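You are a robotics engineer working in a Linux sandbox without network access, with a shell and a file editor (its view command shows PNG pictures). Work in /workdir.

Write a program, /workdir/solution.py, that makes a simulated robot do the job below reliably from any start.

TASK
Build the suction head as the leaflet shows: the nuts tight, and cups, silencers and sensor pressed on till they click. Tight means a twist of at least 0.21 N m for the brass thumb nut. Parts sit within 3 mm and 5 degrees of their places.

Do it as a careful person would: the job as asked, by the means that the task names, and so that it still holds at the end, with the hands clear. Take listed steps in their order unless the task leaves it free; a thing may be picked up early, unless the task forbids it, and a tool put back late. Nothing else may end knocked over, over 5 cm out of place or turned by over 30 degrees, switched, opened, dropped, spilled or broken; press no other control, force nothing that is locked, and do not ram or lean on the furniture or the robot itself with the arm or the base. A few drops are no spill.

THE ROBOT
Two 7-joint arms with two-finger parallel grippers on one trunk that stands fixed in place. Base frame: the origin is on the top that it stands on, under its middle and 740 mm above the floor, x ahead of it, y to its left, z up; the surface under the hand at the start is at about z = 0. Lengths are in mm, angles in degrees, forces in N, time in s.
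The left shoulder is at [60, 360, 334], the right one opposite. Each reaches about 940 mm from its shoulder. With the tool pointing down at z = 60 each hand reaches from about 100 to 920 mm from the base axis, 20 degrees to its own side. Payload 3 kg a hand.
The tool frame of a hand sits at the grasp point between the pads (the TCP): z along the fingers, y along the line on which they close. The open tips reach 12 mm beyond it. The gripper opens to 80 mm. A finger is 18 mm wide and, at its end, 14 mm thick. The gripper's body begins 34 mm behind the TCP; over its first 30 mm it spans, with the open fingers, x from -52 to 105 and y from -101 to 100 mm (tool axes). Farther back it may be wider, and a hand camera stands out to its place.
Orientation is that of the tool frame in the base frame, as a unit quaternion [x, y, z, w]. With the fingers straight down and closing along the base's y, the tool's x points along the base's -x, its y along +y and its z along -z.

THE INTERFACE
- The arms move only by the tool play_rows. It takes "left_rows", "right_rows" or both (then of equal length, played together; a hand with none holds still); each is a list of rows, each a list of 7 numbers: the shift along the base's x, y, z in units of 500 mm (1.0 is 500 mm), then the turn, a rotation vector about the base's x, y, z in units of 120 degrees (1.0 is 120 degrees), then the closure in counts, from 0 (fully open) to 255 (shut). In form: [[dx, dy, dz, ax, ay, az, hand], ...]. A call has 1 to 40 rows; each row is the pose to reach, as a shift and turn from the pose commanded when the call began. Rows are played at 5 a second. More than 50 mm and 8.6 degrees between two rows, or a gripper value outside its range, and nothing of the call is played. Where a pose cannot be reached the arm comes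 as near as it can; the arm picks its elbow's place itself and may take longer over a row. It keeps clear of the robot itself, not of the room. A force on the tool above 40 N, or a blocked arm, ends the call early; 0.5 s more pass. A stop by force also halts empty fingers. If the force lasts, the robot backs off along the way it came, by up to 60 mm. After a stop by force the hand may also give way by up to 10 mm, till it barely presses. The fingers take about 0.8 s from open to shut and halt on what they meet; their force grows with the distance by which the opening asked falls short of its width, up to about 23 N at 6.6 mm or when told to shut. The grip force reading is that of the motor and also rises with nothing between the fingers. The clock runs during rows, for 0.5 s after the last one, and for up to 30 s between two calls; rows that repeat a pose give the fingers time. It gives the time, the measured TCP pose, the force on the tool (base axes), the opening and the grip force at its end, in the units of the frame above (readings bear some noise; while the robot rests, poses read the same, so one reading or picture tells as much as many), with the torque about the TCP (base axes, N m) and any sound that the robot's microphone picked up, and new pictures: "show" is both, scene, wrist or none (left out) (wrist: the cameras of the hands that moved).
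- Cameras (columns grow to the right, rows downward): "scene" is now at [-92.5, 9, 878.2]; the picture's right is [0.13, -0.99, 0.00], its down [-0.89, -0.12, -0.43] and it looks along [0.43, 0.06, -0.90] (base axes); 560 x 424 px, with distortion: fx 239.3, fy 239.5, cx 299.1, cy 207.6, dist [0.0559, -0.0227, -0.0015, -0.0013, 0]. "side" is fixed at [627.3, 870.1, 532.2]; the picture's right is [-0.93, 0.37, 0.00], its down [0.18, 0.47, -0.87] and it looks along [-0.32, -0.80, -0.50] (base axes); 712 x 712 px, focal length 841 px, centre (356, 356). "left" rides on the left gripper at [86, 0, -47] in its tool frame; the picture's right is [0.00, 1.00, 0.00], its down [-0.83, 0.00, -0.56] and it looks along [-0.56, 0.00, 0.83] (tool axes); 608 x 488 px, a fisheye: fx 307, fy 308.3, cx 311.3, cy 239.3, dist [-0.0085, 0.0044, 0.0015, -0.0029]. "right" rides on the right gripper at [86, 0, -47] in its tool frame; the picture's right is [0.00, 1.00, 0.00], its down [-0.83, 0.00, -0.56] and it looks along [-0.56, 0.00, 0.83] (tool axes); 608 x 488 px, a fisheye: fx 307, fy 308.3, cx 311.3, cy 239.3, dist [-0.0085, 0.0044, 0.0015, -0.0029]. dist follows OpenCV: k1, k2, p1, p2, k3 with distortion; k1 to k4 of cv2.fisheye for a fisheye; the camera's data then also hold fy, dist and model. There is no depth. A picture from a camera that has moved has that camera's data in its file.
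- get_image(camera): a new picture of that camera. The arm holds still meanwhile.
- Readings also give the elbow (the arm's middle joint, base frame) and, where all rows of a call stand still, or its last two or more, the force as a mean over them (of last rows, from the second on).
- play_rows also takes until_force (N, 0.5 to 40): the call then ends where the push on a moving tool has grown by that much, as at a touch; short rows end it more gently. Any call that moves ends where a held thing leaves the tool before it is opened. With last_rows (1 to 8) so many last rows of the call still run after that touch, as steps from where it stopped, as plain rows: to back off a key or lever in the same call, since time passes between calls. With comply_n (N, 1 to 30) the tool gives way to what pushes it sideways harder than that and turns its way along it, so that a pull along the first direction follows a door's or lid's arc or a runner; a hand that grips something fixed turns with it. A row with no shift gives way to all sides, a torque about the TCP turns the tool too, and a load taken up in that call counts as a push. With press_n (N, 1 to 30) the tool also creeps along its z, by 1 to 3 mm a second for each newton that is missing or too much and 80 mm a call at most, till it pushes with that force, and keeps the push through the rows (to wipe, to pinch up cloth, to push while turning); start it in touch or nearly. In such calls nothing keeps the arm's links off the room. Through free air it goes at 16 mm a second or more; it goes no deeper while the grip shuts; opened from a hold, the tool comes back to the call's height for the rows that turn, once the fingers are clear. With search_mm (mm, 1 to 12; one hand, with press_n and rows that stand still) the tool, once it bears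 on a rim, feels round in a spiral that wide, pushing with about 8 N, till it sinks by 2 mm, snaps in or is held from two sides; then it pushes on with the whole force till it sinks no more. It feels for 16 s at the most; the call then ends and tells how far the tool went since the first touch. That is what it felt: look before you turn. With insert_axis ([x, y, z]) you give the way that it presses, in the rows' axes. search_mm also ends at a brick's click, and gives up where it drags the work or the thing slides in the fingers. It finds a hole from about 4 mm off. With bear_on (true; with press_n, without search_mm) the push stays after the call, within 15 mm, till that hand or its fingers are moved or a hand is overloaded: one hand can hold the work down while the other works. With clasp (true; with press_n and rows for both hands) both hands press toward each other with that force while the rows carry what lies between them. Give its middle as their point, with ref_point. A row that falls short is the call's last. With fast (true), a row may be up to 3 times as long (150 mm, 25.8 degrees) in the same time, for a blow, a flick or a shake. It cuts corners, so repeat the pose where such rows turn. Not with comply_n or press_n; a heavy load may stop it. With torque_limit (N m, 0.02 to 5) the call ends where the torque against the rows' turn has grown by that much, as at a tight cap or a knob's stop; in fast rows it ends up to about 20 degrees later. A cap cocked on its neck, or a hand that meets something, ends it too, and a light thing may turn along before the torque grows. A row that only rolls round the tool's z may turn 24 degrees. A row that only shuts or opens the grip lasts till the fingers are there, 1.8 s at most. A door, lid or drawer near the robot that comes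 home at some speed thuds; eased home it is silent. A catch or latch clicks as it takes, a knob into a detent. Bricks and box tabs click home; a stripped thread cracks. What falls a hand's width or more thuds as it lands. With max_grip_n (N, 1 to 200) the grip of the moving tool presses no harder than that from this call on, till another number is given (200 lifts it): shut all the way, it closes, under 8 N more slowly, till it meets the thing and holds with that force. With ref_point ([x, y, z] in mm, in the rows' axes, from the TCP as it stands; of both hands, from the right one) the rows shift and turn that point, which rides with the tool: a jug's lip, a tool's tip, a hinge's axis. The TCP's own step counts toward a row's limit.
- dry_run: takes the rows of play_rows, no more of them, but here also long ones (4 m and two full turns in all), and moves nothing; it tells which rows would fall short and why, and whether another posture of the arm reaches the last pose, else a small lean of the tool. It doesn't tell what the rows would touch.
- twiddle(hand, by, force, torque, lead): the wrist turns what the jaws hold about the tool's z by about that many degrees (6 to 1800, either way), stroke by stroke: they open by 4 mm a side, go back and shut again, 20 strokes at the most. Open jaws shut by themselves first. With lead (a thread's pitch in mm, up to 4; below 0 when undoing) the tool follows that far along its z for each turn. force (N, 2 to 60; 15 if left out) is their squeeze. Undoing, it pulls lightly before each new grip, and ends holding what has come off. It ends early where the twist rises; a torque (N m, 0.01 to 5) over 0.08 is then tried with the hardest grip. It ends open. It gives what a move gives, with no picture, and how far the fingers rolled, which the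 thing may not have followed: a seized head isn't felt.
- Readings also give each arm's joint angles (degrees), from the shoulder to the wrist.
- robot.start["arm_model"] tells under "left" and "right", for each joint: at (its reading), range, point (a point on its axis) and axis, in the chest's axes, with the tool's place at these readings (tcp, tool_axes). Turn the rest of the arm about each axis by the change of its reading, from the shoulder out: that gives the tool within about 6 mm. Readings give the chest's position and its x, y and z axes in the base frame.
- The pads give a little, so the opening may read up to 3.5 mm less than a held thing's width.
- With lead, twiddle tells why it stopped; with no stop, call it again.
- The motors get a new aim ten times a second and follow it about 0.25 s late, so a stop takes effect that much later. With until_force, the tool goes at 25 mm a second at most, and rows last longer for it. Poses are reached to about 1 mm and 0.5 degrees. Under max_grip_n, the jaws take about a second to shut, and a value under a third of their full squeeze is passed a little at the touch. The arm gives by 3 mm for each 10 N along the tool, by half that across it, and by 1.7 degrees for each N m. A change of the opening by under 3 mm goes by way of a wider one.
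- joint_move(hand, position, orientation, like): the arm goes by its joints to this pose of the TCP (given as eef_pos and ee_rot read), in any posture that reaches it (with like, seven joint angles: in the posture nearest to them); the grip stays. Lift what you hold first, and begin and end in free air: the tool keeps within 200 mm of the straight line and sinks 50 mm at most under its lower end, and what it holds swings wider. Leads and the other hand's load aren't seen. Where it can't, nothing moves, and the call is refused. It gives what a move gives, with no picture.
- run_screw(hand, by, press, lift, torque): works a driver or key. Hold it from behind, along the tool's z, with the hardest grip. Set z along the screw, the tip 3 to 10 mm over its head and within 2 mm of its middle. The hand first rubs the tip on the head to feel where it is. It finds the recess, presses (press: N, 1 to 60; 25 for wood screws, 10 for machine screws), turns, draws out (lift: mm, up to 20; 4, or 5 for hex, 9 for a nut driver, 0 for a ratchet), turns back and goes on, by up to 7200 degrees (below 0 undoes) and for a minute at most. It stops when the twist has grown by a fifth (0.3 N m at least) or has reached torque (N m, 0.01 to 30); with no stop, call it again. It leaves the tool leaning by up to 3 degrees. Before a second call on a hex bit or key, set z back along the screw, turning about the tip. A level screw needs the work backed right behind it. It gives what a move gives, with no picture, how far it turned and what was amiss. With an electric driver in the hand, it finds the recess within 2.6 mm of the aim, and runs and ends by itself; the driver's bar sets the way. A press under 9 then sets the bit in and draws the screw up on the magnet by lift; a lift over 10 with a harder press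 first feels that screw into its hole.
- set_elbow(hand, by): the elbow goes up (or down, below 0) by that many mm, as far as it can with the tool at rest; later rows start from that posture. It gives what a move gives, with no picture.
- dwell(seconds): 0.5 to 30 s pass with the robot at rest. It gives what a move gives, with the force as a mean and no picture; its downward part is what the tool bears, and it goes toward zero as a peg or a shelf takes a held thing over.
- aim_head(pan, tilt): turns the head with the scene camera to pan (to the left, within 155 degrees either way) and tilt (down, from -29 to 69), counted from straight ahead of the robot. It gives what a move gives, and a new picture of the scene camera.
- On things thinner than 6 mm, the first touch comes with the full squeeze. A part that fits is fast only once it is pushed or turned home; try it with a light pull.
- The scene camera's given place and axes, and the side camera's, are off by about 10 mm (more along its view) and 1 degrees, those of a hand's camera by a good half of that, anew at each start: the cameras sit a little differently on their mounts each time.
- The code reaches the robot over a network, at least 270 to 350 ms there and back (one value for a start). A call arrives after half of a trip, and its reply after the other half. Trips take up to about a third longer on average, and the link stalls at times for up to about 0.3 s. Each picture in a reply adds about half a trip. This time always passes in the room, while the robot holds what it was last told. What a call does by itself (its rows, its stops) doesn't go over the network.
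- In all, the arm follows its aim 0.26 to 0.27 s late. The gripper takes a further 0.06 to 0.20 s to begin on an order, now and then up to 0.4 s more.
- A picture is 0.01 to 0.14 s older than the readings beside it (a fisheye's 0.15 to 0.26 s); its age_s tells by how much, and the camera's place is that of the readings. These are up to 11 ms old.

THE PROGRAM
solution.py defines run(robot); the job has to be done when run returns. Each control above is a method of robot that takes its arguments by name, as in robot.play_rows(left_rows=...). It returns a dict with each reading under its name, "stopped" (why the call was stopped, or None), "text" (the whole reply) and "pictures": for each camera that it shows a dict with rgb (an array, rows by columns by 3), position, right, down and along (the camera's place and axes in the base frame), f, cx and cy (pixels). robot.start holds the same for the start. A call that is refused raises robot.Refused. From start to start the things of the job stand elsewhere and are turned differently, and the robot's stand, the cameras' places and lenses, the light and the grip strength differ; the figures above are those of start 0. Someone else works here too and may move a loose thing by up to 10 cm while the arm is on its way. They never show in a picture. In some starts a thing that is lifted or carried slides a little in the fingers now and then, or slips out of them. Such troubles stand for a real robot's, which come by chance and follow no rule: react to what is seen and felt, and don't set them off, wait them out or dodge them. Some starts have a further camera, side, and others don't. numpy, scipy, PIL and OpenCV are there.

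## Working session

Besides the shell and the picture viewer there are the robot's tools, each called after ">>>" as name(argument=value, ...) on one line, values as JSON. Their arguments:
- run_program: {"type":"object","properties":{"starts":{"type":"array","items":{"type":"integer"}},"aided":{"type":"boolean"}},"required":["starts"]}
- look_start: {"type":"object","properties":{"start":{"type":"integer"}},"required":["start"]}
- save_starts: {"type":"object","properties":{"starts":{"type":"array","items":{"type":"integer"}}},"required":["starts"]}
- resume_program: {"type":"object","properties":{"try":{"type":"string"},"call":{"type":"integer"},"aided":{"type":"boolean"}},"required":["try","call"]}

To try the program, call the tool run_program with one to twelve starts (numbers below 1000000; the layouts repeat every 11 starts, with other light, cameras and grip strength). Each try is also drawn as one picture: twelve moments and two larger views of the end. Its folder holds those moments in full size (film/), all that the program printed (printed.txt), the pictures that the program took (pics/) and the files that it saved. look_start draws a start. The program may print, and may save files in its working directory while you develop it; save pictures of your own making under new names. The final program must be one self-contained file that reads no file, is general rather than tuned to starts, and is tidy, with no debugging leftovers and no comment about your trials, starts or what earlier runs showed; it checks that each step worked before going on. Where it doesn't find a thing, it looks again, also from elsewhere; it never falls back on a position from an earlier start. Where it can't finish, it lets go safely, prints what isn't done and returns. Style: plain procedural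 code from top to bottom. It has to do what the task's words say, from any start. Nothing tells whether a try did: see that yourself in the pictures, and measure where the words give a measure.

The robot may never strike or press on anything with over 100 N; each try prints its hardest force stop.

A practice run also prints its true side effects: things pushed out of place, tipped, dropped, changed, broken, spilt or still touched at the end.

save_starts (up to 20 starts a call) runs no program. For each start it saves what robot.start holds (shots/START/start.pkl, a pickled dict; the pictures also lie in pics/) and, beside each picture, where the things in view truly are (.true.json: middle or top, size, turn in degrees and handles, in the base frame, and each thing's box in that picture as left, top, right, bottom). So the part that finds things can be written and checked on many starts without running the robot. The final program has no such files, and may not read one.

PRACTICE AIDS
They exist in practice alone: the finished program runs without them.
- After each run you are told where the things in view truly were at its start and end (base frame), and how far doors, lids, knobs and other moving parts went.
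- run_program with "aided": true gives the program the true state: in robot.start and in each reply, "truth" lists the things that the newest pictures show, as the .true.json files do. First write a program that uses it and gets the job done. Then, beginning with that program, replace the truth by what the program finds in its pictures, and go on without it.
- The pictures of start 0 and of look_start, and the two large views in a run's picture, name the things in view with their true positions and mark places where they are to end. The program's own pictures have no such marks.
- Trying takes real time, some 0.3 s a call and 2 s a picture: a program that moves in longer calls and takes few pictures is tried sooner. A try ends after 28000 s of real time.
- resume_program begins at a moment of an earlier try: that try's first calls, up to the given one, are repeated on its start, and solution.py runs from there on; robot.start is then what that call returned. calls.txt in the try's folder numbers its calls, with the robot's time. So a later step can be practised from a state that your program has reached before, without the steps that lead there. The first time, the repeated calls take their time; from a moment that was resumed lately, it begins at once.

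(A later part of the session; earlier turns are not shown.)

```bash
cd /workdir; cat src/a_head.py src/b_see.py
```

```text
"""Builds the suction head in the leaflet's order: cartridges, silencers, side plates, nuts, cups, sensor.

Lengths are in mm and angles in degrees. A frame is a 4 x 4 matrix. A pose of a hand is
[x, y, z, yaw, pitch]: the jaws close along a level line, and a pitch above 0 raises the camera's side.
A box is (frame, half sizes, radius of its upright edges).
"""
import itertools

import cv2
import numpy as np
from scipy.ndimage import gaussian_filter1d
from scipy.optimize import least_squares
from scipy.spatial.transform import Rotation

HANDS = ("left", "right")
SIDE = {"left": 1, "right": -1}

# The parts. Round ones are stacks of (bottom z, bottom radius, top z, top radius, has the part's colour).
SHAPES = {
    "cartridge": [(0, 6, 3.7, 7.8, 1), (3.7, 7.8, 40.8, 7.8, 1), (40.8, 7.8, 42, 7, 1)],
    "silencer": [(0, 12.6, 7, 12.6, 0), (7, 12.5, 30.6, 12.5, 1), (30.6, 12.5, 33, 9.8, 1)],
    "nut": [(0, 8, 6.5, 8, 1), (6.5, 13.3, 15.3, 13.3, 1)],
    "cup": [(0, 10.4, 12.2, 10.4, 1), (12.2, 10.4, 18, 18, 1), (18, 18, 24, 11.8, 1), (24, 11.8, 32.4, 19.8, 1)],
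    "sensor": [(0, 5.6, 15, 5.6, 0), (15, 10.1, 19, 10.1, 0), (19, 8.8, 36.8, 8.8, 0), (36.8, 8.8, 44.1, 8.8, 1)],
}
HEIGHT = {"cartridge": 42, "silencer": 33, "plate": 62, "nut": 16, "cup": 33, "sensor": 45}
TILT_WHEN_LYING = {"cartridge": 90, "silencer": 90, "nut": 90, "cup": 70, "sensor": 90}
# Weights of red, green and blue that make a thing stand out from what is around it.
COLOUR = {"cartridge": (1, -1, 0), "silencer": (0, 0.3, 0.7), "nut": (0.5, 0.5, -1), "cup": (-1, 0, 1),
          "sensor": (1, -0.5, -0.5), "plate": (0.3, 0.4, 0.3), "leaflet": (0.3, 0.4, 0.3)}

# The manifold, from the table below its middle, with x toward the black block.
NIPPLES = [(x, y) for x in (32, -32) for y in (0, 58, -58)]
STUDS = [(x, y) for y in (116, -116) for x in (32, -32)]
MANIFOLD_TOP = 58
# Where each part's foot ends, as (kind, x, y, z, yaw), in the leaflet's order.
SEATS = ([("cartridge", 88, y, 42, 0) for y in (30, -30)] + [("silencer", 88, y, 64.5, 0) for y in (30, -30)]
         + [("plate", 0, 128 * side, 58, 90 * side) for side in (1, -1)] + [("nut", x, y, 62, 0) for x, y in STUDS]
         + [("cup", x, y, 65.5, 0) for x, y in NIPPLES] + [("sensor", -86, 0, 43, 0)])

CLICKS = ("silencer", "cup", "sensor")
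# How far above its seat a part first meets the head.
ENTRY = {"cartridge": 22, "silencer": 20, "plate": 14, "nut": 10, "cup": 12, "sensor": 15}
# The length of a stud's thread, how far one stroke takes a nut down it, and the twist (N m) that is asked for.
THREAD, ADVANCE, TIGHT = 7.5, 0.267, 0.21
# How far above its seat a part is brought before it is lowered, and how far the side plate's wall lets the hand turn a nut.
HOVER, STROKE = 30, 80
# Heights of the TCP at a nut, with the gripper's body over the wall and beside it, and the opening that frees the nut.
OVER_WALL, BESIDE_WALL, NUT_OPENING = 88, 83.5, 35
# The point of a part that the pads take, and how far beyond the TCP they take it.
GRIP_POINT = {"cartridge": (0, 0, 35), "silencer": (0, 0, 24), "plate": (30, 0, 54), "nut": (0, 0, 11), "cup": (0, 0, 30),
              "sensor": (0, 0, 32)}
GRIP_DEPTH = {"cartridge": 2, "silencer": 0, "plate": 0, "nut": 9, "cup": -3, "sensor": 1}
# Scores of match: what a hidden piece of outline counts for, the least for a find, and beyond doubt.
UNSEEN, FOUND, SURE = 0.28, 0.38, 0.58

CAMERA_ON_TOOL = np.array([[0, -0.8264, -0.563, 86], [1, 0, 0, 0], [0, -0.563, 0.8264, -47.5], [0, 0, 0, 1]])
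CAMERA_LEAN = 34.3
FINGERTIPS = 12
SHOULDER = {"left": np.array([60, 360]), "right": np.array([60, -360])}
PARKED = {"left": (400, 590, 310, 20, 25), "right": (400, -590, 310, -20, 25)}
EASY_POSTURE = {"left": [-11, -8, -20, 127, -7, 84, -8], "right": [-16, -7, -15, 127, -7, 84, -9]}


# ---------------------------------------------------------------- geometry

def frame(place=(0, 0, 0), yaw=0.0, tilt=0.0):
    """The frame at a place that is turned about z by yaw, then about its own y by tilt."""
    c, s, ct, st = np.cos(np.radians(yaw)), np.sin(np.radians(yaw)), np.cos(np.radians(tilt)), np.sin(np.radians(tilt))
    return np.array([[c * ct, -s, c * st, place[0]], [s * ct, c, s * st, place[1]], [-st, 0, ct, place[2]], [0, 0, 0, 1.0]])


def tool_frame(pose):
    return frame(pose[:3], pose[3], 180 + pose[4])


def apply(matrix, points):
    return np.asarray(points) @ matrix[:3, :3].T + matrix[:3, 3]


def local(matrix, points):
    return (np.asarray(points) - matrix[:3, 3]) @ matrix[:3, :3]


def wrap(angle):
    return (angle + 180) % 360 - 180


def yaw_of(matrix):
    return np.degrees(np.arctan2(-matrix[0, 1], matrix[1, 1]))


def tilt_of(matrix):
    return np.degrees(np.arctan2(-matrix[2, 0], matrix[2, 2]))


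def length(vectors):
    return np.linalg.norm(vectors, axis=-1)


def box(parent, xs, ys, zs, radius=0.0):
    ends = np.array([xs, ys, zs], float)
    return parent @ frame(ends.mean(1)), np.abs(ends[:, 1] - ends[:, 0]) / 2, radius


def post(parent, x, y, radius, zs):
    return box(parent, (x - radius, x + radius), (y - radius, y + radius), zs, radius)


def distance_to(solid, points):
    """How far each point is outside a box; below 0 inside it."""
    matrix, half, radius = solid
    over = np.abs(local(matrix, points)) - half + (radius, radius, 0)
    x, y, z = over[..., 0], over[..., 1], over[..., 2]
    level = np.hypot(np.maximum(x, 0), np.maximum(y, 0)) + np.minimum(np.maximum(x, y), 0) - radius
    return np.hypot(np.maximum(level, 0), np.maximum(z, 0)) + np.minimum(np.maximum(level, z), 0)


def hidden(eye, points, boxes, grown=0.0):
    """Which points have a box between themselves and the eye."""
    result = np.zeros(points.shape[:-1], bool)
    for matrix, half, _ in boxes:
        start = local(matrix, eye)
        way = local(matrix, points) - start + 1e-9
        middle, spread = -start / way, np.abs((half + grown) / way)
        enter, leave = (middle - spread).max(-1), (middle + spread).min(-1)
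        result |= (enter < leave) & (enter < 1) & (leave > 0)
    return result


def manifold_boxes(base):
    return [box(base, (-60, 60), (-156, 156), (44, MANIFOLD_TOP)), box(base, (59, 106), (-52, 52), (40, 64)),
            box(base, (-104, -59), (-18, 18), (44, MANIFOLD_TOP)), post(base, 0, 0, 40, (0, 44)),
            box(base, (-60, 60), (-85, 85), (0, 6))]


def stand_boxes():
    """The robot's own mast and the feet of its arms."""
    base = frame()
    mast = [post(base, 0, 0, 50, (0, 45)), post(base, 0, 0, 25, (45, 90)), box(base, (-125, 85), (-27, 27), (88, 107)),
            post(frame((0, 0, 100), 0, -13), 0, 0, 28, (0, 900))]
    return mast + [solid for y in (360, -360) for solid in (box(base, (-60, 143), (y - 80, y + 80), (0, 400), 78),
                                                            box(base, (35, 100), (y - 98, y + 98), (0, 25), 20))]


def part_boxes(kind, matrix):
    if kind == "plate":
        return [box(matrix, (-32, 32), (-56, 56), (0, 4)), box(matrix, (28, 32), (-56, 56), (0, 62))]
    if kind == "leaflet":
        return [box(matrix @ frame(tilt=-60), (0, 305), (-212, 212), (-8, 0)), box(matrix, (0, 190), (-212, 212), (0, 5))]
    return [post(matrix, 0, 0, max(piece[3] for piece in SHAPES[kind]), (0, HEIGHT[kind]))]


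def gripper_boxes(tool, opening):
    fingers = [box(tool, (-wide, wide), (side * opening / 2, side * (opening / 2 + thick)), zs) for side in (1, -1)
               for wide, thick, zs in ((9, 14, (12, -6)), (10, 20, (-6, -18)), (10.5, 26, (-18, -34)))]
    return fingers + [box(tool, (-21, 21), (-101, 101), (-34, -50)), box(tool, (-31, 31), (-103, 103), (-50, -105))]


def resting_frame(kind, x, y, ground, yaw, tilt):
    """The frame of a part that rests on level ground with its middle above x, y."""
    up, across = np.cos(np.radians(tilt)), abs(np.sin(np.radians(tilt)))
    rims = [rim for piece in SHAPES[kind] for rim in (piece[0:2], piece[2:4])] if kind in SHAPES else [(0, 0)]
    middle = HEIGHT[kind] / 2
    return frame((x, y, ground + max((middle - z) * up + r * across for z, r in rims)), yaw, tilt) @ frame((0, 0, -middle))


def middle_of(part):
    return apply(part["frame"], (0, 0, HEIGHT[part["kind"]] / 2))


# ---------------------------------------------------------------- cameras

def camera_frame(tool, mount):
    """Where a hand's camera is, given the shift and turn by which it sits off on its mount."""
    off = frame(mount[:3])
    off[:3, :3] = cv2.Rodrigues(np.radians(mount[3:6]))[0]
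    return tool @ CAMERA_ON_TOOL @ off


def measured_tool(reply, hand):
    tool = frame(reply[hand + "_eef_pos"])
    tool[:3, :3] = Rotation.from_quat(reply[hand + "_ee_rot"]).as_matrix()
    return tool


def make_view(reply, hand, mount):
    tool = measured_tool(reply, hand)
    return dict(reply["pictures"][hand], hand=hand, tool=tool, camera=camera_frame(tool, mount),
                gripper=gripper_boxes(tool, reply[hand + "_opening"]))


def lens_gain(view, angle):
    k, square = view["dist"], angle * angle
    return 1 + square * (k[0] + square * (k[1] + square * (k[2] + square * k[3])))


def project(view, points):
    seen = local(view["camera"], points)
    aside = np.hypot(seen[..., 0], seen[..., 1]) + 1e-9
    angle = np.arctan2(aside, seen[..., 2])
    scale = angle * lens_gain(view, np.minimum(angle, 1.3)) / aside
    return np.stack([view["cx"] + view["f"] * scale * seen[..., 0], view["cy"] + view["fy"] * scale * seen[..., 1]], -1)


def on_level(view, pixels, z):
    """Where the pixels' rays meet the level z; far away for rays that do not."""
    flat = (np.asarray(pixels, float) - (view["cx"], view["cy"])) / (view["f"], view["fy"])
    bent = length(flat)[..., None] + 1e-9
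    angle = bent / lens_gain(view, bent / lens_gain(view, bent))
    rays = np.concatenate([flat * np.sin(angle) / bent, np.cos(angle)], -1) @ view["camera"][:3, :3].T
    eye = view["camera"][:3, 3]
    return eye + rays * (z - eye[2]) / np.minimum(rays[..., 2:], -1e-3)


def in_sight(view, points, blockers):
    rows, columns = view["rgb"].shape[:2]
    off = np.abs(project(view, points) - (columns / 2, rows / 2))
    inside = (off[..., 0] < columns / 2 - 5) & (off[..., 1] < rows / 2 - 5) & (length(off) < 0.51 * columns)
    return inside & ~hidden(view["camera"][:3, 3], points, blockers + view["gripper"], 0.5)


def sample(image, pixels):
    return cv2.remap(image, pixels.astype(np.float32), None, cv2.INTER_LINEAR, borderMode=cv2.BORDER_REPLICATE)


def colour_mask(view, kind):
    """The pixels that have the colour of a kind of thing, once the picture's colour cast is taken out."""
    image = cv2.GaussianBlur(view["rgb"], (0, 0), 0.8).astype(np.float32) + 4
    some = image[::8, ::8].reshape(-1, 3)
    some = some[(some.min(1) > 25) & (some.max(1) < 240)]
    red, green, blue = cv2.split(image / np.median(some / some.mean(1, keepdims=True), axis=0))
    if kind == "cup":
        mask = (blue > 1.7 * red) & (blue > 1.3 * green) & (blue > red + 25)
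    elif kind == "cartridge":
        mask = (red > 1.8 * green) & (red > green + 18) & (green - blue < 0.18 * (red - blue))
    elif kind == "sensor":
        mask = (red > 2 * blue) & (red > blue + 45) & (np.abs((green - blue) / np.maximum(red - blue, 1) - 0.39) < 0.19)
    elif kind == "nut":
        mask = (green > 1.6 * blue) & (red > blue + 20) & (green - blue > 0.55 * (red - blue))
    elif kind == "wood":
        mask = (red > 1.3 * blue) & (red > blue + 15) & (green - blue > 0.4 * (red - blue))
    else:
        grey = np.minimum(np.minimum(red, green), blue)
        width = int(view["f"] * 45 / max(view["camera"][2, 3] - 30, 60))
        around = cv2.morphologyEx(grey, cv2.MORPH_OPEN, np.ones((width, width)))
        mask = (grey > 1.3 * around + 20) & (grey > 0.8 * np.maximum(red, blue))
        mask = cv2.morphologyEx(mask.astype(np.uint8), cv2.MORPH_OPEN, np.ones((width // 5 | 1, width // 5 | 1)))
    return cv2.morphologyEx(mask.astype(np.uint8), cv2.MORPH_CLOSE, np.ones((3, 3)))


def blobs(view, kind, z, smallest, largest):
    """The middles, on the level z, of the patches of a colour whose areas (square mm) lie between two sizes."""
    _, _, stats, middles = cv2.connectedComponentsWithStats(colour_mask(view, kind))
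    places = on_level(view, middles[1:], z)
    areas = stats[1:, cv2.CC_STAT_AREA] * (length(places - view["camera"][:3, 3]) / view["f"]) ** 2
    return places[(areas > smallest) & (areas < largest) & (stats[1:, cv2.CC_STAT_AREA] > 15)]


# ---------------------------------------------------------------- outlines and edges

def along_edges(corners, spacing, closed=True):
    """Evenly spread points on the lines from corner to corner, and the lines' directions there."""
    corners = np.array(corners, float)
    sides = np.diff(np.vstack([corners, corners[:1]]) if closed else corners, axis=0)
    lengths = length(sides) + 1e-9
    marks = np.r_[0, np.cumsum(lengths)]
    at = np.arange(spacing / 2, marks[-1], spacing)
    side = np.searchsorted(marks, at) - 1
    directions = sides[side] / lengths[side, None]
    return corners[side] + directions * (at - marks[side])[:, None], directions


def ring(x, y, z, radius, corners=24):
    angles = np.arange(corners) * 2 * np.pi / corners
    return np.stack([x + radius * np.cos(angles), y + radius * np.sin(angles), np.full(corners, float(z))], -1)


def rectangle(xs, ys, z):
    return [(xs[0], ys[0], z), (xs[0], ys[1], z), (xs[1], ys[1], z), (xs[1], ys[0], z)]


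def stack_outline(pieces, eye, corners=24):
    """The edges of a stack of round pieces as the eye sees them: points, directions and signs.

    The sign is 1 where the colour ends on the way out of a piece, -1 where it begins and 0 at other edges.
    """
    rims = [np.vstack([ring(0, 0, z0, r0, corners), ring(0, 0, z1, r1, corners)]) for z0, r0, z1, r1, _ in pieces]
    sight = np.vstack(rims).mean(0) - eye
    axes = frame(eye, np.degrees(np.arctan2(sight[1], sight[0])), np.degrees(np.arccos(sight[2] / length(sight))))

    def flat(points):
        seen = local(axes, points)
        return seen[:, :2] / seen[:, 2:] * length(sight)

    hulls = [rim[cv2.convexHull(flat(rim).astype(np.float32), returnPoints=False)[:, 0]] for rim in rims]
    points, directions = map(np.vstack, zip(*[along_edges(hull, 2.0) for hull in hulls]))
    spots = flat(points)
    outward = (flat(points + 0.1 * directions) - spots)[:, ::-1] * (1, -1)
    outward *= 0.2 / (length(outward)[:, None] + 1e-9)
    probes = np.vstack([spots - outward, spots + outward])
    shows = np.full(len(probes), -1)
    for index in np.argsort([-abs((piece[0] + piece[2]) / 2 - eye[2]) for piece in pieces]):
        hull = flat(hulls[index])
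        normals = (np.roll(hull, -1, 0) - hull)[:, ::-1] * (1, -1)
        shows[(probes @ normals.T < (hull * normals).sum(1)).all(1)] = pieces[index][4]
    inner, outer = shows.reshape(2, -1)
    edge = inner != outer
    return points[edge], directions[edge], ((inner == 1) * 1 - (outer == 1))[edge]


def plate_edges():
    lines = [along_edges([(28, 56, z), (-32, 56, z), (-32, -56, z), (28, -56, z)], 8, False) for z in (0, 4)]
    lines += [along_edges(ring(-12, y, 4, 4.85), 3) for y in (32, -32)]
    for x in (28, 32):
        lines.append(along_edges([(x, 56, 4), (x, 56, 62), (x, -56, 62), (x, -56, 4)], 5, False))
        lines += [along_edges([(x, y - 5, 16), (x, y - 5, 50), (x, y + 5, 50), (x, y + 5, 16)], 7) for y in (-39, -13, 13, 39)]
    lines.append(along_edges([(32, 56, 0), (32, -56, 0)], 8, False))
    return map(np.vstack, zip(*lines))


PLATE_POINTS, PLATE_DIRECTIONS = plate_edges()


def outline(kind, eye):
    """The edges that a thing shows to an eye, all in the thing's own frame."""
    if kind == "plate":
        seen = ~hidden(eye, PLATE_POINTS, part_boxes(kind, frame()), -0.3)
        return PLATE_POINTS[seen], PLATE_DIRECTIONS[seen], np.zeros(seen.sum())
    if kind == "leaflet":
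        points, directions = along_edges(apply(frame(tilt=-60), rectangle((0, 302), (-211, 211), 0)), 12)
        return points, directions, np.ones(len(points))
    return stack_outline(SHAPES[kind], eye)


def edge_responses(view, points, directions, signs, colour, reach):
    """How much the picture looks like an edge at 41 steps across each edge point, to reach pixels either way."""
    pixels = project(view, points)
    along = project(view, points + 0.1 * directions) - pixels
    along /= length(along)[:, None] + 1e-9
    across = along[:, ::-1] * (1, -1)
    line = pixels[:, None] + across[:, None] * np.linspace(-reach, reach, 41)[:, None]
    shades = sum(sample(view["rgb"], line + shift * along[:, None]).astype(np.float32) for shift in (-1, 0, 1)) / 3
    falls = -6.3 * gaussian_filter1d(np.sqrt(shades + 10), 2.5, axis=1, order=1, mode="nearest")
    steps = np.where(signs[:, None] == 0, np.abs(falls).mean(2), signs[:, None] * (falls @ colour))
    return pixels, across, np.maximum(steps, 0) / (np.abs(steps).max(1, keepdims=True) + 0.6)


NUDGES = np.array(list(itertools.product(np.linspace(-1, 1, 9), repeat=3)))


def match(kind, views, blockers, frame_of, numbers, spans, rounds):
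    """Changes the three numbers of frame_of, first by up to spans, till the thing's outline lies on edges.

    Returns the numbers, and how well the views bear the outline out, from 0 to 1.
    """
    numbers, spans, score = np.array(numbers, float), np.array(spans, float), 0.0
    for _ in range(rounds):
        matrix = frame_of(numbers)
        nudged = [frame_of(numbers + step) for step in np.diag(spans) / 10]
        total, count = np.zeros(len(NUDGES)), 0.0
        for view in views:
            points, directions, signs = outline(kind, local(matrix, view["camera"][:3, 3]))
            seen = in_sight(view, apply(matrix, points), blockers)
            weights = np.where((signs == 0) & signs.any(), 0.4, 1.0)
            total, count = total + UNSEEN * weights[~seen].sum() / 2, count + weights.sum() - weights[~seen].sum() / 2
            if not seen.any():
                continue
            points, directions, signs = points[seen], directions[seen] @ matrix[:3, :3].T, signs[seen]
            shifts = 10 * (project(view, np.array([apply(m, points) for m in nudged])) - project(view, apply(matrix, points)))
            reach = max(5.0, 1.2 * length(length(shifts).T).max())
            _, across, responses = edge_responses(view, apply(matrix, points), directions, signs, COLOUR[kind], reach)
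            steps = np.clip(np.rint(20 + NUDGES @ (shifts * across).sum(2) * 20 / reach), 0, 40).astype(int)
            total += responses[np.arange(len(points)), steps] @ weights[seen]
        scores = total / (count + 1)
        best = np.argmax(scores - 0.004 * length(NUDGES) ** 2)
        numbers, spans, score = numbers + NUDGES[best] * spans, spans * 0.4, scores[best]
    return numbers, score


# ---------------------------------------------------------------- the manifold and the other fixed things

def guess_manifold(views):
    """The manifold's x, y and yaw from its grid of six brass nipples, or None."""
    best, found = 3.6, None
    for view in views:
        spots = blobs(view, "nut", MANIFOLD_TOP + 7, 60, 700)[:, :2]
        for first, last in itertools.permutations(spots, 2):
            if abs(length(last - first) - 116) < 10:
                yaw = np.degrees(np.arctan2(first[0] - last[0], last[1] - first[1]))
                base = frame((*(first + last) / 2, 0), yaw) @ frame((32, 0, 0))
                grid = apply(base, [(x, y, 0) for x, y in NIPPLES])[:, :2]
                score = np.maximum(0, 1 - length(grid[:, None] - spots).min(1) / 12).sum()
                if score > best:
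                    best, found = score, np.array([base[0, 3], base[1, 3], (yaw + 90) % 180 - 90])
    return found


def manifold_edges(view, base, reach):
    """Pairs points on the manifold's rim and on its nipples' hexagons with the nearest edges in a picture."""
    eye = local(base, view["camera"][:3, 3])
    hexagons = [stack_outline([(MANIFOLD_TOP, 9.4, MANIFOLD_TOP + 7, 9.4, 1)], eye - (x, y, 0), 6) for x, y in NIPPLES]
    brass = (np.vstack([hexagon[0] + (x, y, 0) for hexagon, (x, y) in zip(hexagons, NIPPLES)]),
             np.vstack([hexagon[1] for hexagon in hexagons]))
    rim = along_edges(rectangle((-59, 59), (-156, 156), MANIFOLD_TOP), 5)
    pairs = []
    for (points, directions), kind in ((brass, "nut"), (rim, "plate")):
        pixels, across, responses = edge_responses(view, apply(base, points), directions @ base[:3, :3].T,
                                                   np.ones(len(points)), COLOUR[kind], reach)
        steps = (responses * np.exp(-0.5 * np.linspace(-1, 1, 41) ** 2)).argmax(1)
        good = in_sight(view, apply(base, points), []) & (responses.max(1) > 0.55)
        found = pixels + across * ((steps - 20) * reach / 20)[:, None]
        pairs.append(np.c_[points, found, across, np.full(len(points), kind == "nut")][good])
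    return np.vstack(pairs)


def calibrate(views, guess):
    """Fits the manifold's place and both cameras' mounts together. Returns them and the misfit in pixels."""
    def unpack(numbers):
        mounts = {"left": numbers[3:9], "right": numbers[9:15]}
        return (frame((numbers[0], numbers[1], 0), numbers[2]), mounts,
                [dict(view, camera=camera_frame(view["tool"], mounts[view["hand"]])) for view in views])

    def unlikely(numbers):
        return numbers[3:] / np.r_[np.tile([12, 12, 18, 1.2, 1.2, 1.2], 2), 1, 1]

    def nipple_misfit(numbers):
        base, _, aimed = unpack(numbers)
        nipples = apply(base, [(x, y, MANIFOLD_TOP + 7) for x, y in NIPPLES])
        gaps = [project(view, nipples)[:, None] - pixels for view, pixels in zip(aimed, brass) if len(pixels)]
        return np.concatenate([gap[np.arange(6), length(gap).argmin(1)].ravel() for gap in gaps] + [unlikely(numbers)])

    def edge_misfit(numbers):
        base, _, aimed = unpack(numbers)
        gaps = [((project(view, apply(base, pair[:, :3])) - pair[:, 3:5]) * pair[:, 5:7]).sum(1)
                + np.where(pair[:, 7], numbers[15], numbers[16]) for view, pair in zip(aimed, pairs)]
        return np.concatenate(gaps + [unlikely(numbers)])

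    brass = [project(view, blobs(view, "nut", MANIFOLD_TOP + 7, 60, 700)) for view in views]
    fit = least_squares(nipple_misfit, np.r_[guess, np.zeros(14)], loss="cauchy", f_scale=5, max_nfev=30)
    for reach in (10, 6, 5):
        base, _, aimed = unpack(fit.x)
        pairs = [manifold_edges(view, base, reach) for view in aimed]
        fit = least_squares(edge_misfit, fit.x, loss="cauchy", f_scale=reach / 8, max_nfev=15)
    base, mounts, aimed = unpack(fit.x)
    base = max((base, base @ frame(yaw=180)), key=lambda turned: sum(tab_support(view, turned) for view in aimed))
    return base, mounts, np.median(np.abs(fit.fun))


def tab_support(view, base):
    """How clearly a picture shows the sensor's tab where this frame of the manifold would have it."""
    points, directions = along_edges(apply(base, rectangle((-104, -62), (-18, 18), MANIFOLD_TOP)), 4)
    responses = edge_responses(view, points, directions, np.ones(len(points)), COLOUR["plate"], 12)[2]
    return responses[:, 20] @ in_sight(view, points, [])


def find_leaflet(views, base):
    """The leaflet's stand behind the manifold, as boxes to keep clear of."""
    def frame_of(numbers):
        return base @ frame((numbers[0], numbers[1], 2), numbers[2])

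    blockers = manifold_boxes(base)
    trials = [match("leaflet", views[:6], blockers, frame_of, (x, 0, yaw), (40, 60, 8), 3)
              for x in (150, 210, 270) for yaw in (-15, 0, 15)]
    numbers, score = match("leaflet", views, blockers, frame_of, max(trials, key=lambda trial: trial[1])[0], (10, 20, 3), 2)
    return part_boxes("leaflet", frame_of(numbers)) if score > 0.25 else [box(base, (170, 420), (-300, 300), (0, 270))]


def table_grid(middle, half, step):
    """Points on the table in front of the robot that lie in a square."""
    xs = np.arange(max(middle[0] - half, -40), min(middle[0] + half, 780), step)
    return np.stack(np.meshgrid(xs, np.arange(middle[1] - half, middle[1] + half, step), [0.0], indexing="ij"), -1)[:, :, 0]


def find_boards(views, base, blockers):
    """The wooden boards that lie on the table, as boxes."""
    grid = table_grid(base[:2, 3], 640, 4) + (0, 0, 10)
    wood, seen = 0.0, 1e-9
    for view in views:
        weight = in_sight(view, grid, blockers) / length(grid - view["camera"][:3, 3]) ** 2
        wood, seen = wood + weight * sample(colour_mask(view, "wood"), project(view, grid)), seen + weight
    mask = cv2.morphologyEx((wood / (seen + 1e-6) > 0.5).astype(np.uint8), cv2.MORPH_CLOSE, np.ones((7, 7)))
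    count, labels = cv2.connectedComponents(cv2.morphologyEx(mask, cv2.MORPH_OPEN, np.ones((7, 7))))
    boards = []
    for label in range(1, count):
        (x, y), (long, wide), yaw = cv2.minAreaRect(grid[labels == label][:, :2].astype(np.float32))
        if max(long, wide) > 70:
            thick = 8 if min(long, wide) > 70 else 14
            boards.append(box(frame((x, y, 0), yaw), (-long / 2 - 2, long / 2 + 2), (-wide / 2 - 2, wide / 2 + 2), (0, thick)))
    return boards
```

```bash
cd /workdir; cat src/c_find.py
```

```text
# ---------------------------------------------------------------- finding the parts

def best_views(views, place, blockers, count):
    """The nearest views that have something around a place in sight."""
    around = np.asarray(place) + np.vstack([ring(0, 0, -6, 12, 4), ring(0, 0, 10, 12, 4)])
    worth = [in_sight(view, around, blockers).mean() / length(view["camera"][:3, 3] - place) for view in views]
    return [views[index] for index in np.argsort(worth)[::-1][:count] if worth[index] > 0]


def ground_at(job, x, y, on_head=False):
    """The height of what a part would rest on: the table, a board, or the head that is being built."""
    floors = job["boards"]
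    if on_head:
        floors = manifold_boxes(job["base"]) + [part_boxes("plate", seat["frame"])[0] for seat in job["filled"] if seat["kind"] == "plate"]
    return max([0] + [floor[0][2, 3] + floor[1][2] for floor in floors if distance_to(floor, (x, y, floor[0][2, 3])) < 0])


def fit_part(kind, views, blockers, start, ground, tilt, spans, rounds):
    def frame_of(numbers):
        return resting_frame(kind, numbers[0], numbers[1], ground, numbers[2], tilt)

    numbers, score = match(kind, views, blockers, frame_of, start, spans, rounds)
    return {"kind": kind, "frame": frame_of(numbers), "numbers": numbers, "ground": ground, "tilt": tilt, "score": score}


def refit(part, views, blockers, span, rounds):
    turn = span if part["kind"] == "plate" else 3 * span * (part["tilt"] % 180 > 0)
    return fit_part(part["kind"], views, blockers, part["numbers"], part["ground"], part["tilt"], (span, span, turn), rounds)


def fit_round_part(kind, views, blockers, place, ground):
    """The standing, upturned or lying part that best explains the views around a place."""
    x, y = place[:2]
    standing = fit_part(kind, views, blockers, (x, y, 0), ground, 0, (10, 10, 0), 3)
    back = 19 * (kind == "sensor")
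    trials = [fit_part(kind, views[:3], blockers, (x, y, 0), ground, 180, (10, 10, 0), 2)]
    for yaw in range(0, 360, 60):
        start = (*apply(frame((x, y, 0), yaw), (-back, 0, 0))[:2], yaw)
        trials.append(fit_part(kind, views[:3], blockers, start, ground, TILT_WHEN_LYING[kind], (12, 12, 35), 2))
    trials = [refit(trial, views, blockers, 4, 2) for trial in sorted(trials, key=lambda trial: -trial["score"])[:2]]
    return max([standing] + trials, key=lambda trial: trial["score"] + 0.04 * (trial["tilt"] == 0))


def round_candidates(job, kind, views, blockers, middle, reach, lift):
    """Fits a part wherever the views show a patch of its colour and size."""
    level = lift + {"cartridge": 22, "silencer": 22, "nut": 12, "cup": 24, "sensor": 40}[kind]
    largest = {"cartridge": 900, "silencer": 1200, "nut": 900, "cup": 2800, "sensor": 550}[kind]
    spots = []
    for view in views:
        places = blobs(view, kind, level, largest / 10, largest)
        places = places[(np.abs(places[:, :2] - middle).max(1) < reach) & (places[:, 0] > -50) & (places[:, 0] < 800)]
        places = places[~hidden(view["camera"][:3, 3], places, blockers + view["gripper"], -3)]
        spots += [(*place, (view["camera"][2, 3] - level) / length(place - view["camera"][:3, 3]) ** 2) for place in places]
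    spots, found = np.reshape(spots, (-1, 4)), []
    while len(spots) and len(found) < 12:
        near = length(spots[:, None, :2] - spots[:, :2]) < 16
        group = near[np.argmax(near @ spots[:, 3])]
        place = np.average(spots[group, :3], axis=0, weights=spots[group, 3] ** 2)
        spots = spots[~group]
        chosen = best_views(views, place, blockers, 5)
        known = any(length(middle_of(part)[:2] - place[:2]) < 25 and part["score"] > SURE for part in found)
        ground = ground_at(job, place[0], place[1], lift > 0)
        if not known and ground >= lift and all(distance_to(solid, place) > 4 for solid in blockers + job["fittings"]):
            found.append(fit_round_part(kind, chosen, blockers, place, ground))
    return found


def plate_candidates(job, views, blockers, middle, reach):
    """Fits a side plate wherever the views agree on level and upright edges that lie as a plate's do."""
    step, border = 2.5, 30
    grid = table_grid(middle, reach, step)
    normals = np.radians(np.arange(12) * 15)
    level_edges, upright_edges = {}, 0
    for z in (3, 22, 33, 44, 62):
        points, edges, seen = grid + (0, 0, z), 0, 0.3
        for view in views:
            sight = points - view["camera"][:3, 3]
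            shades = cv2.GaussianBlur(np.sqrt(sample(view["rgb"], project(view, points)).mean(2, dtype=np.float32) + 10), (0, 0), 0.6)
            slope = cv2.Sobel(shades, -1, 0, 1) + 1j * cv2.Sobel(shades, -1, 1, 0)
            doubled = slope ** 2 / (np.abs(slope) ** 2 + 4)
            weight = cv2.resize(in_sight(view, points[1::3, 1::3], blockers).astype(np.float32), shades.shape[::-1])
            weight = (weight > 0.9) * np.minimum(400 / length(sight), 1) ** 3
            if z not in (3, 62):
                outward = sight[..., 0] + 1j * sight[..., 1]
                doubled = -(doubled * np.exp(-2j * np.angle(outward))).real
                weight = weight * np.abs(outward) / length(sight)
            edges, seen = edges + weight * doubled, seen + weight
        if z in (3, 62):
            level_edges[z] = [np.pad(np.maximum((edges / seen * np.exp(-2j * normal)).real, 0).astype(np.float32), border)
                              for normal in normals]
        else:
            upright_edges = upright_edges + np.pad(np.maximum(edges / seen, 0).astype(np.float32), border) / 3
    marks = ([(30, y, 62, 0) for y in range(-50, 51, 10)] + [(-32, y, 3, 0) for y in range(-48, 49, 16)]
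             + [(x, y, 3, 90) for x in (-25, -10, 5, 20) for y in (56, -56)]
             + [(30, side * y, 33, 0) for y in (8, 18, 34, 44, 56) for side in (1, -1)])
    best, best_yaw = np.zeros(grid.shape[:2], np.float32), np.zeros(grid.shape[:2])
    for yaw in range(0, 360, 4):
        score = 0
        for x, y, z, normal in marks:
            row, column = np.rint(apply(frame(yaw=yaw), (x, y, 0))[:2] / step).astype(int) + border
            edges = level_edges[z][round((yaw + normal) / 15) % 12] if z in level_edges else upright_edges
            score = score + edges[row:row + best.shape[0], column:column + best.shape[1]]
        best_yaw[score > best] = yaw
        best = np.maximum(best, score)
    found = []
    for _ in range(8):
        peak = np.unravel_index(best.argmax(), best.shape)
        best[length(grid - grid[peak]) < 30] = 0
        chosen = best_views(views, apply(frame(grid[peak], best_yaw[peak]), (30, 0, 50)), blockers, 8)
        for turned in (frame(), frame((60, 0, 0), 180)):
            matrix = frame(grid[peak], best_yaw[peak]) @ turned
            ground = ground_at(job, matrix[0, 3], matrix[1, 3])
            found.append(fit_part("plate", chosen, blockers, (*matrix[:2, 3], yaw_of(matrix)), ground, 0, (6, 6, 4), 3))
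    return found


def still_needed(job, kind):
    return sum(seat["kind"] == kind for seat in job["seats"])


def sight_blockers(job):
    return job["fixed"] + [solid for seat in job["filled"] for solid in part_boxes(seat["kind"], seat["frame"])]


def grip_point(part):
    return apply(part["frame"], GRIP_POINT[part["kind"]])


def least_score(part):
    return FOUND - 0.05 * (part["kind"] == "plate") + 0.05 * (part["tilt"] != 0) + 0.05 * (part["ground"] >= MANIFOLD_TOP)


def add_parts(job, kind, views, middle, reach, lift=0):
    """Adds what the views show of a kind, near a place, to the known loose parts."""
    blockers = sight_blockers(job)
    if kind == "plate":
        found = [] if lift else plate_candidates(job, views, blockers, middle, reach)
    else:
        found = round_candidates(job, kind, views, blockers, middle, reach, lift)
    for part in sorted(found, key=lambda part: -part["score"]):
        known = [other for other in job["parts"] if other["kind"] == kind]
        apart = all(length(grip_point(part) - grip_point(other)) > 15 and length(middle_of(part) - middle_of(other)) > 15
                    for other in known)
        free = all(distance_to(solid, grip_point(part) if kind == "plate" else middle_of(part)) > (0 if kind == "plate" else 5)
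                   for solid in blockers)
        if part["score"] > least_score(part) and apart and free and len(known) < still_needed(job, kind):
            job["parts"].append(part)


def missing_kinds(job):
    return [kind for kind in HEIGHT if sum(part["kind"] == kind for part in job["parts"]) < still_needed(job, kind)]
```

```bash
cd /workdir; cat src/d_move.py
```

```text
# ---------------------------------------------------------------- reach and clearance

def surface_points(boxes, spacing):
    points = []
    for matrix, half, _ in boxes:
        lattice = np.stack(np.meshgrid(*[np.linspace(-h, h, int(np.ceil(2 * h / spacing)) + 1) for h in half]), -1).reshape(-1, 3)
        points.append(apply(matrix, lattice[(np.abs(lattice) > half - 1e-6).any(1)]))
    return np.vstack(points)


# The gripper's body, the flange above it, the cable's plug, and the camera with its bracket.
BODY_POINTS = np.vstack([surface_points([box(frame(), xs, (-wide, wide), zs)], spacing) for xs, wide, zs, spacing in (
    ((-19.5, 19.5), 100, (-34, -48), 7), ((-23, 23), 103, (-55, -105), 17), ((-31, 31), 55, (-55, -105), 17),
    ((-40, 40), 95, (-112, -150), 20), ((-53, -20), 19, (-45, -105), 14), ((66, 108), 24, (-42, -90), 14),
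    ((20, 100), 24, (-55, -105), 17))])


def hand_points(opening):
    """Points all over a gripper with its tapered fingers and its camera, in the tool's frame."""
    finger = surface_points([box(frame(), (-9, 9), (0, 26), (FINGERTIPS, -34))], 5)
    finger[:, 1] = opening / 2 + finger[:, 1] * np.interp(finger[:, 2], (-23, -5.5), (1, 0.55))
    return np.vstack([finger, finger * (1, -1, 1), BODY_POINTS])


def part_points(kind):
    if kind == "plate":
        return surface_points(part_boxes(kind, frame()), 10)
    return np.vstack([ring(0, 0, z0 + share * (z1 - z0), r0 + share * (r1 - r0), 16)
                      for z0, r0, z1, r1, _ in SHAPES[kind] for share in np.linspace(0, 1, int((z1 - z0) / 6) + 2)])


def obstacles(job, without=None):
    solids = sight_blockers(job) + job["fittings"] + job["boards"]
    for matrix, half, _ in job["boards"]:
        xs, ys = (66 * (np.arange(count) - (count - 1) / 2) for count in np.rint(half[:2] / 33))
        solids += [post(matrix, x, y, 8, (4, 13)) for x in xs for y in ys if min(half[:2]) > 35]
    return solids + [solid for part in job["parts"] if part is not without for solid in part_boxes(part["kind"], part["frame"])]


def clearance(poses, points, solids):
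    """The least gap, up to 20 mm, that points in the tool's frame keep from the solids over some poses."""
    least = 20.0
    for pose in poses:
        placed = apply(tool_frame(pose), points)
        low, high = placed.min(0) - 20, placed.max(0) + 20
        for solid in solids:
            middle, half = solid[0][:3, 3], np.abs(solid[0][:3, :3]) @ solid[1]
            if (middle + half > low).all() and (middle - half < high).all():
                least = distance_to(solid, placed[placed[:, 2] < middle[2] + half[2] + 20]).min(initial=least)
    return least


def lowest(pose, points):
    return apply(tool_frame(pose), points)[:, 2].min()


def bearing(hand, pose):
    return np.degrees(np.arctan2(pose[1] - SHOULDER[hand][1], pose[0] - SHOULDER[hand][0]))


def wrist_turn(hand, pose):
    """About how far the last joint is from the middle of its range at a pose."""
    return wrap(pose[3] - bearing(hand, pose) + 45 * SIDE[hand])


def awkwardness(hand, pose):
    """A cost for poses near the arm's limits; infinite for those that are surely beyond them."""
    wrist = apply(tool_frame(pose), (0, 0, -210)) - (*SHOULDER[hand], 334)
    if not 240 < length(wrist) < 830 or abs(wrist_turn(hand, pose)) > 160:
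        return np.inf
    return abs(length(wrist) - 470) / 25 + max(abs(length(wrist) - 510) - 190, 0) / 3 + (wrist_turn(hand, pose) / 45) ** 2


def arm_at(model, joints):
    """The joints' points and axes and the tool's frame for some joint angles."""
    matrix, points, axes = frame(), [], []
    for point, axis, change in zip(model["points"], model["axes"], np.radians(joints - model["at"])):
        points.append(apply(matrix, point))
        axes.append(matrix[:3, :3] @ axis)
        step = np.eye(4)
        step[:3, :3] = cv2.Rodrigues(axis * change)[0]
        step[:3, 3] = point - step[:3, :3] @ point
        matrix = matrix @ step
    return np.array(points), np.array(axes), matrix @ model["tool"]


def arm_follows(job, hand, poses):
    """Whether the arm can go from where it is through the poses, with its wrist and forearm clear of things."""
    model, joints = job["arms"][hand], np.array(job["reply"][hand + "_joint angles"])
    solids = sight_blockers(job)[len(stand_boxes()):] + job["fittings"]
    for pose in poses:
        goal = tool_frame(pose)
        for attempt in range(25):
            points, axes, tool = arm_at(model, joints)
            error = np.r_[(goal[:3, 3] - tool[:3, 3]) / 300, cv2.Rodrigues(goal[:3, :3] @ tool[:3, :3].T)[0].ravel()]
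            if length(error) < 0.006:
                break
            jacobian = np.vstack([np.cross(axes, tool[:3, 3] - points).T / 300, axes.T])
            for _ in range(2):
                inverse = jacobian.T @ np.linalg.inv(jacobian @ jacobian.T + 1e-3 * np.eye(6))
                nudged = joints + 0.01 * np.sign(inverse @ error)
                jacobian[:, (nudged < model["low"]) | (nudged > model["high"])] = 0
            drift = np.clip(joints, model["low"] + 15, model["high"] - 15) - joints - joints * (0, 0, 0.2, 0, 0.1, 0, 0)
            joints = joints + np.degrees(inverse @ error) + (attempt == 0) * 0.5 * (drift - inverse @ jacobian @ drift)
            joints = np.clip(joints, model["low"], model["high"])
        else:
            return False
        links = np.vstack([apply(goal, [(0, 0, -160), (0, 0, -200), (0, 0, -240)]), np.linspace(points[3], points[5], 6),
                           points[5] + 60 * axes[5], points[5] - 60 * axes[5]])
        if links[:, 2].min() < 65 or any(distance_to(solid, links).min() < 60 for solid in solids):
            return False
    return True


# ---------------------------------------------------------------- paths

def shifted(pose, offset):
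    return np.asarray(pose, float) + np.r_[offset, 0, 0]


def turned(pose, angle):
    return np.asarray(pose, float) + (0, 0, 0, angle, 0)


def backed_off(pose, distance):
    return shifted(pose, -distance * tool_frame(pose)[:3, 2])


def straight(start, end, step=25.0):
    """The poses after start on the direct way to end."""
    change = np.asarray(end, float) - start
    change[3] = wrap(change[3])
    count = int(max(length(change[:3]) / step, length(change[3:]) / 7.5)) + 1
    return [start + change * index / count for index in range(1, count + 1)]


def swing(hand, start, end):
    """The poses after start on the way to end that keeps off the shoulder and within the wrist's range."""
    poses = np.linspace(start, end, 400)
    outward = poses[:, :2] - SHOULDER[hand]
    radii = length(outward)
    poses[:, :2] += outward * (np.maximum(radii, np.minimum(np.linspace(radii[0], radii[-1], 400), 340)) / radii - 1)[:, None]
    poses[:, 3] = np.linspace(wrist_turn(hand, start), wrist_turn(hand, end), 400) + bearing(hand, poses.T) - 45 * SIDE[hand]
    changes = np.diff(poses, axis=0)
    rows = np.r_[0, np.cumsum(np.maximum(length(changes[:, :3]) / 40, length(changes[:, 3:]) / 7.5))]
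    return list(poses[np.searchsorted(rows, np.linspace(0, rows[-1], int(rows[-1]) + 2)[1:]).clip(0, 399)])


def raised_to(pose, points, floor):
    return shifted(pose, (0, 0, max(floor - lowest(pose, points), 0)))


def clear_way(hand, start, corners, end, points, solids, gap):
    """The poses up from start, through the corners and down to end, or None if they don't keep a gap. It may narrow at the ends."""
    first, last = corners[0], corners[-1]
    across = [pose for here, there in zip(corners, corners[1:]) for pose in swing(hand, here, there)]
    up = straight(start, first) + [first] if first[2] > start[2] else []
    down = [last] + straight(last, end) if last[2] > end[2] else []
    for pose in across + [straight(here, there, 20)[0] for here, there in zip([first] + across, across)]:
        away = min(length(pose[:3] - near[:3]) + 2 * length(wrap(pose[3:] - near[3:])) for near in (first, last))
        if clearance([pose], points, solids) < min(gap, 1 + away / 5):
            return None
    return up + across + down if clearance(up + down, points, solids) > 0.5 else None


def route(hand, start, end, points, solids):
    """A clear way up, across and down from start to end for points in the tool's frame, or None."""
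    start, end = np.asarray(start, float), np.asarray(end, float)
    hub = np.array([380, 100 * SIDE[hand], 330])
    for floor, by_hub in ((85, False), (115, False), (145, False), (200, False), (145, True), (290, True)):
        first, last = (raised_to(pose, points, floor) for pose in (start, end))
        corners = [first] + [np.r_[hub, first[3:]], np.r_[hub, last[3:]]] * by_hub + [last]
        way = clear_way(hand, start, corners, end, points, solids, 15)
        if way:
            return way
    return None


def look_pose(target, distance, yaw, slant):
    """The pose from which the hand's camera looks at a target, at a slant from straight down."""
    pose = np.array([0, 0, 0, yaw, CAMERA_LEAN - slant])
    return shifted(pose, target - apply(tool_frame(pose) @ CAMERA_ON_TOOL, (0, 0, distance)))


# ---------------------------------------------------------------- moving

def pose_now(job, hand):
    tool = measured_tool(job["reply"], hand)
    return np.array([*tool[:3, 3], yaw_of(tool), wrap(tilt_of(tool) - 180)])


def closure(opening):
    return int(round(255 * (1 - np.clip(opening, 0, 80) / 80)))


def rows_for(job, hand, poses):
    now, rows, last = measured_tool(job["reply"], hand), [], np.zeros(3)
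    for pose in poses:
        turn = Rotation.from_matrix(tool_frame(pose)[:3, :3] @ now[:3, :3].T).as_rotvec(degrees=True)
        last = turn - 360 * turn / length(turn) if length(turn - last) > 180 else turn
        rows.append([*((pose[:3] - now[:3, 3]) / 500).tolist(), *(last / 120).tolist(), closure(job["opening"][hand])])
    return rows


def play(job, **arguments):
    try:
        job["reply"] = job["robot"].play_rows(**arguments)
    except job["robot"].Refused as refusal:
        return "refused: %s" % refusal
    job["sounds"] += " " + str(job["reply"].get("heard", ""))
    return job["reply"]["stopped"]


def move(job, hand, poses, look=False, **options):
    """Takes a hand through poses, and a picture at their end if asked. Returns why it was stopped, or None."""
    poses = list(poses) + [poses[-1]] * (2 * look)
    while True:
        poses = straight(pose_now(job, hand), poses[0], 45) + poses[1:]
        rows = list(itertools.takewhile(lambda row: length(np.array(row[3:6])) < 1.45, rows_for(job, hand, poses[:40])))
        last, poses = poses[len(rows) - 1], poses[len(rows):]
        stopped = play(job, show="wrist" if look and not poses else "none", **{hand + "_rows": rows}, **options)
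        if stopped or not has_arrived(job, hand, last, 12):
            return stopped or "fell short"
        if not poses:
            return None


def move_to(job, hand, pose, step=25.0, **options):
    return move(job, hand, straight(pose_now(job, hand), pose, step), **options)


def settle(job, hand, pose, within=0.9):
    """Feels its way to a pose nearby, and makes up for what the arm misses it by. Returns why it was stopped, or None."""
    for _ in range(3):
        stopped = move_to(job, hand, pose, step=4, until_force=4)
        if stopped or has_arrived(job, hand, pose, within):
            break
    return stopped


def set_grip(job, hand, opening, sink=0.0):
    """Opens or shuts the jaws in place and returns the opening that they come to."""
    job["opening"][hand] = opening
    play(job, **{hand + "_rows": [[0, 0, -sink / 500, 0, 0, 0, closure(opening)]] * 2})
    return job["reply"][hand + "_opening"]


def view_now(job, hand):
    if hand not in job["reply"]["pictures"]:
        job["reply"] = dict(job["reply"], pictures=job["robot"].get_image(camera=hand)["pictures"])
    return make_view(job["reply"], hand, job["mounts"][hand])


def has_arrived(job, hand, pose, within):
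    return length(pose_now(job, hand)[:3] - pose[:3]) < within and length(wrap(pose_now(job, hand)[3:] - pose[3:])) < 4


def travel(job, hand, pose, look=False):
    """Takes an empty hand to a pose by a clear way, and tells whether it got there."""
    way = route(hand, pose_now(job, hand), pose, hand_points(job["opening"][hand]), obstacles(job))
    return bool(way) and arm_follows(job, hand, way) and not move(job, hand, way, look)


def is_parked(job, hand):
    return has_arrived(job, hand, np.array(PARKED[hand]), 20)


def park(job, hand):
    """Takes a hand out of the way, and unwinds its arm."""
    parked = np.array(PARKED[hand], float)
    if not is_parked(job, hand) and not travel(job, hand, parked):
        here = pose_now(job, hand)
        move_to(job, hand, shifted(here, (0, 0, max(320 - here[2], 0))), until_force=10)
        if pose_now(job, hand)[2] > 250:
            move(job, hand, swing(hand, pose_now(job, hand), parked))
    if pose_now(job, hand)[2] > 250 and length(np.subtract(job["reply"][hand + "_joint angles"], EASY_POSTURE[hand])) > 75:
        try:
            job["reply"] = job["robot"].joint_move(hand=hand, position=parked[:3].tolist(), like=EASY_POSTURE[hand],
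                                                   orientation=Rotation.from_matrix(tool_frame(parked)[:3, :3]).as_quat().tolist())
        except job["robot"].Refused:
            pass


def other_hand(hand):
    return HANDS[hand == "left"]


# ---------------------------------------------------------------- looking around

def look_with_both(job, poses):
    """Moves both hands together, high above everything, and returns their views from there."""
    ways = {hand: swing(hand, pose_now(job, hand), np.array(poses[hand])) for hand in HANDS}
    count = max(len(way) for way in ways.values()) + 2
    play(job, show="wrist", **{hand + "_rows": rows_for(job, hand, (way + [way[-1]] * count)[:count]) for hand, way in ways.items()})
    return [view_now(job, hand) for hand in HANDS]


def look_from(job, hand, poses):
    park(job, other_hand(hand))
    job["opening"][hand] = 80
    return [view_now(job, hand) for pose in poses if travel(job, hand, pose, look=True)]


def overview_poses(x, y, height):
    return {hand: look_pose((x, y * SIDE[hand], 0), height, 0, 0) for hand in HANDS}


def survey(job):
    """Finds the manifold, calibrates the hand cameras on it and maps the table. Tells whether that worked."""
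    far = [view_now(job, hand) for hand in HANDS]
    for x, y, height in ((380, 330, 450), (330, 200, 500), (480, 420, 480)):
        near = look_with_both(job, overview_poses(x, y, height))
        guess = guess_manifold(near)
        if guess is None:
            continue
        base = frame((guess[0], guess[1], 0), guess[2])
        job["fixed"] = stand_boxes() + manifold_boxes(base) + part_boxes("leaflet", base @ frame((150, 0, 0)))
        far += look_with_both(job, PARKED)
        for hand in HANDS:
            side = SIDE[hand]
            poses = [look_pose(apply(base, (along, side * aside, 60)), distance, side * yaw, slant) for along, aside, distance, yaw, slant
                     in ((-10, 0, 280, 20, 28), (-20, 0, 230, -35, 0), (10, 0, 280, -150, 28), (0, 110, 290, -90, 38))]
            near += look_from(job, hand, poses + [look_pose((330, 330 * side, 0), 330, -50 * side, 0)])
        if all(sum(view["hand"] == hand for view in near) >= 4 for hand in HANDS):
            base, job["mounts"], misfit = calibrate(near, guess)
            if misfit < 0.8:
                break
        for hand in HANDS:
            park(job, hand)
    else:
        return False
    views = [dict(view, camera=camera_frame(view["tool"], job["mounts"][view["hand"]])) for view in far + near]
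    job["base"] = base
    job["fixed"] = stand_boxes() + manifold_boxes(base) + find_leaflet(views, base)
    job["fittings"] = ([post(base, x, y, 9.5, (58, 65)) for x, y in NIPPLES] + [post(base, x, y, 4, (65, 77)) for x, y in NIPPLES]
                       + [post(base, x, y, 4, (58, 72)) for x, y in STUDS])
    job["boards"] = find_boards(views, base, job["fixed"])
    for seat, (_, x, y, z, yaw) in zip(job["seats"], SEATS):
        seat["frame"] = base @ frame((x, y, z), yaw)
    for kind in HEIGHT:
        add_parts(job, kind, views, base[:2, 3], 660)
    return True


def views_around(job, place, count, slant):
    """Fresh views of a place from different sides, by the hand that is nearer."""
    hand = min(HANDS, key=lambda hand: abs(length(place[:2] - SHOULDER[hand]) - 480) + 150 * is_parked(job, hand))
    views, sides = [], []
    poses = [look_pose((place[0], place[1], 20), distance, yaw, slant) for distance in (240, 340) for yaw in range(0, 360, 30)]
    poses = [pose for pose in poses if awkwardness(hand, pose) < np.inf]
    while poses and len(views) < count:
        turn = wrist_turn(hand, pose_now(job, hand))
        poses.sort(key=lambda pose: abs(wrist_turn(hand, pose) - turn) + 2 * pose[2])
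        pose = poses.pop(0)
        if all(abs(wrap(pose[3] - side)) > 80 for side in sides):
            seen = look_from(job, hand, [pose])
            views, sides = views + seen, sides + [pose[3]] * len(seen)
    return views


def look_again(job, lost):
    """Looks afresh at the loose parts around where one was thought to be."""
    forget(job, lost)
    place = middle_of(lost)
    views = views_around(job, place, 3, 25)
    blockers = sight_blockers(job)
    for part in list(job["parts"]):
        if length(middle_of(part)[:2] - place[:2]) < 150 and sum(in_sight(view, grip_point(part), blockers) for view in views) > 1:
            if refit(part, views, blockers, 1.5, 1)["score"] < least_score(part):
                forget(job, part)
    for lift in (0, MANIFOLD_TOP):
        for lacking in missing_kinds(job):
            add_parts(job, lacking, views, place[:2], 220, lift)


def search_everywhere(job, kind):
    """Goes over the whole table, and looks under the manifold's edges, till no part of a kind is lacking."""
    base = job["base"]
    for x, y, slant in ((-170, 0, 25), (0, 160, 50), (0, -160, 50), (90, 0, 40), (-60, 0, 50), (0, 430, 25), (0, -430, 25)):
        if kind in missing_kinds(job):
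            place = apply(base, (x, y, 0))
            views = views_around(job, place, 3, slant)
            for lift in (0, MANIFOLD_TOP):
                for lacking in missing_kinds(job):
                    add_parts(job, lacking, views, place[:2], 350, lift)


def forget(job, part):
    job["parts"] = [other for other in job["parts"] if other is not part]
```

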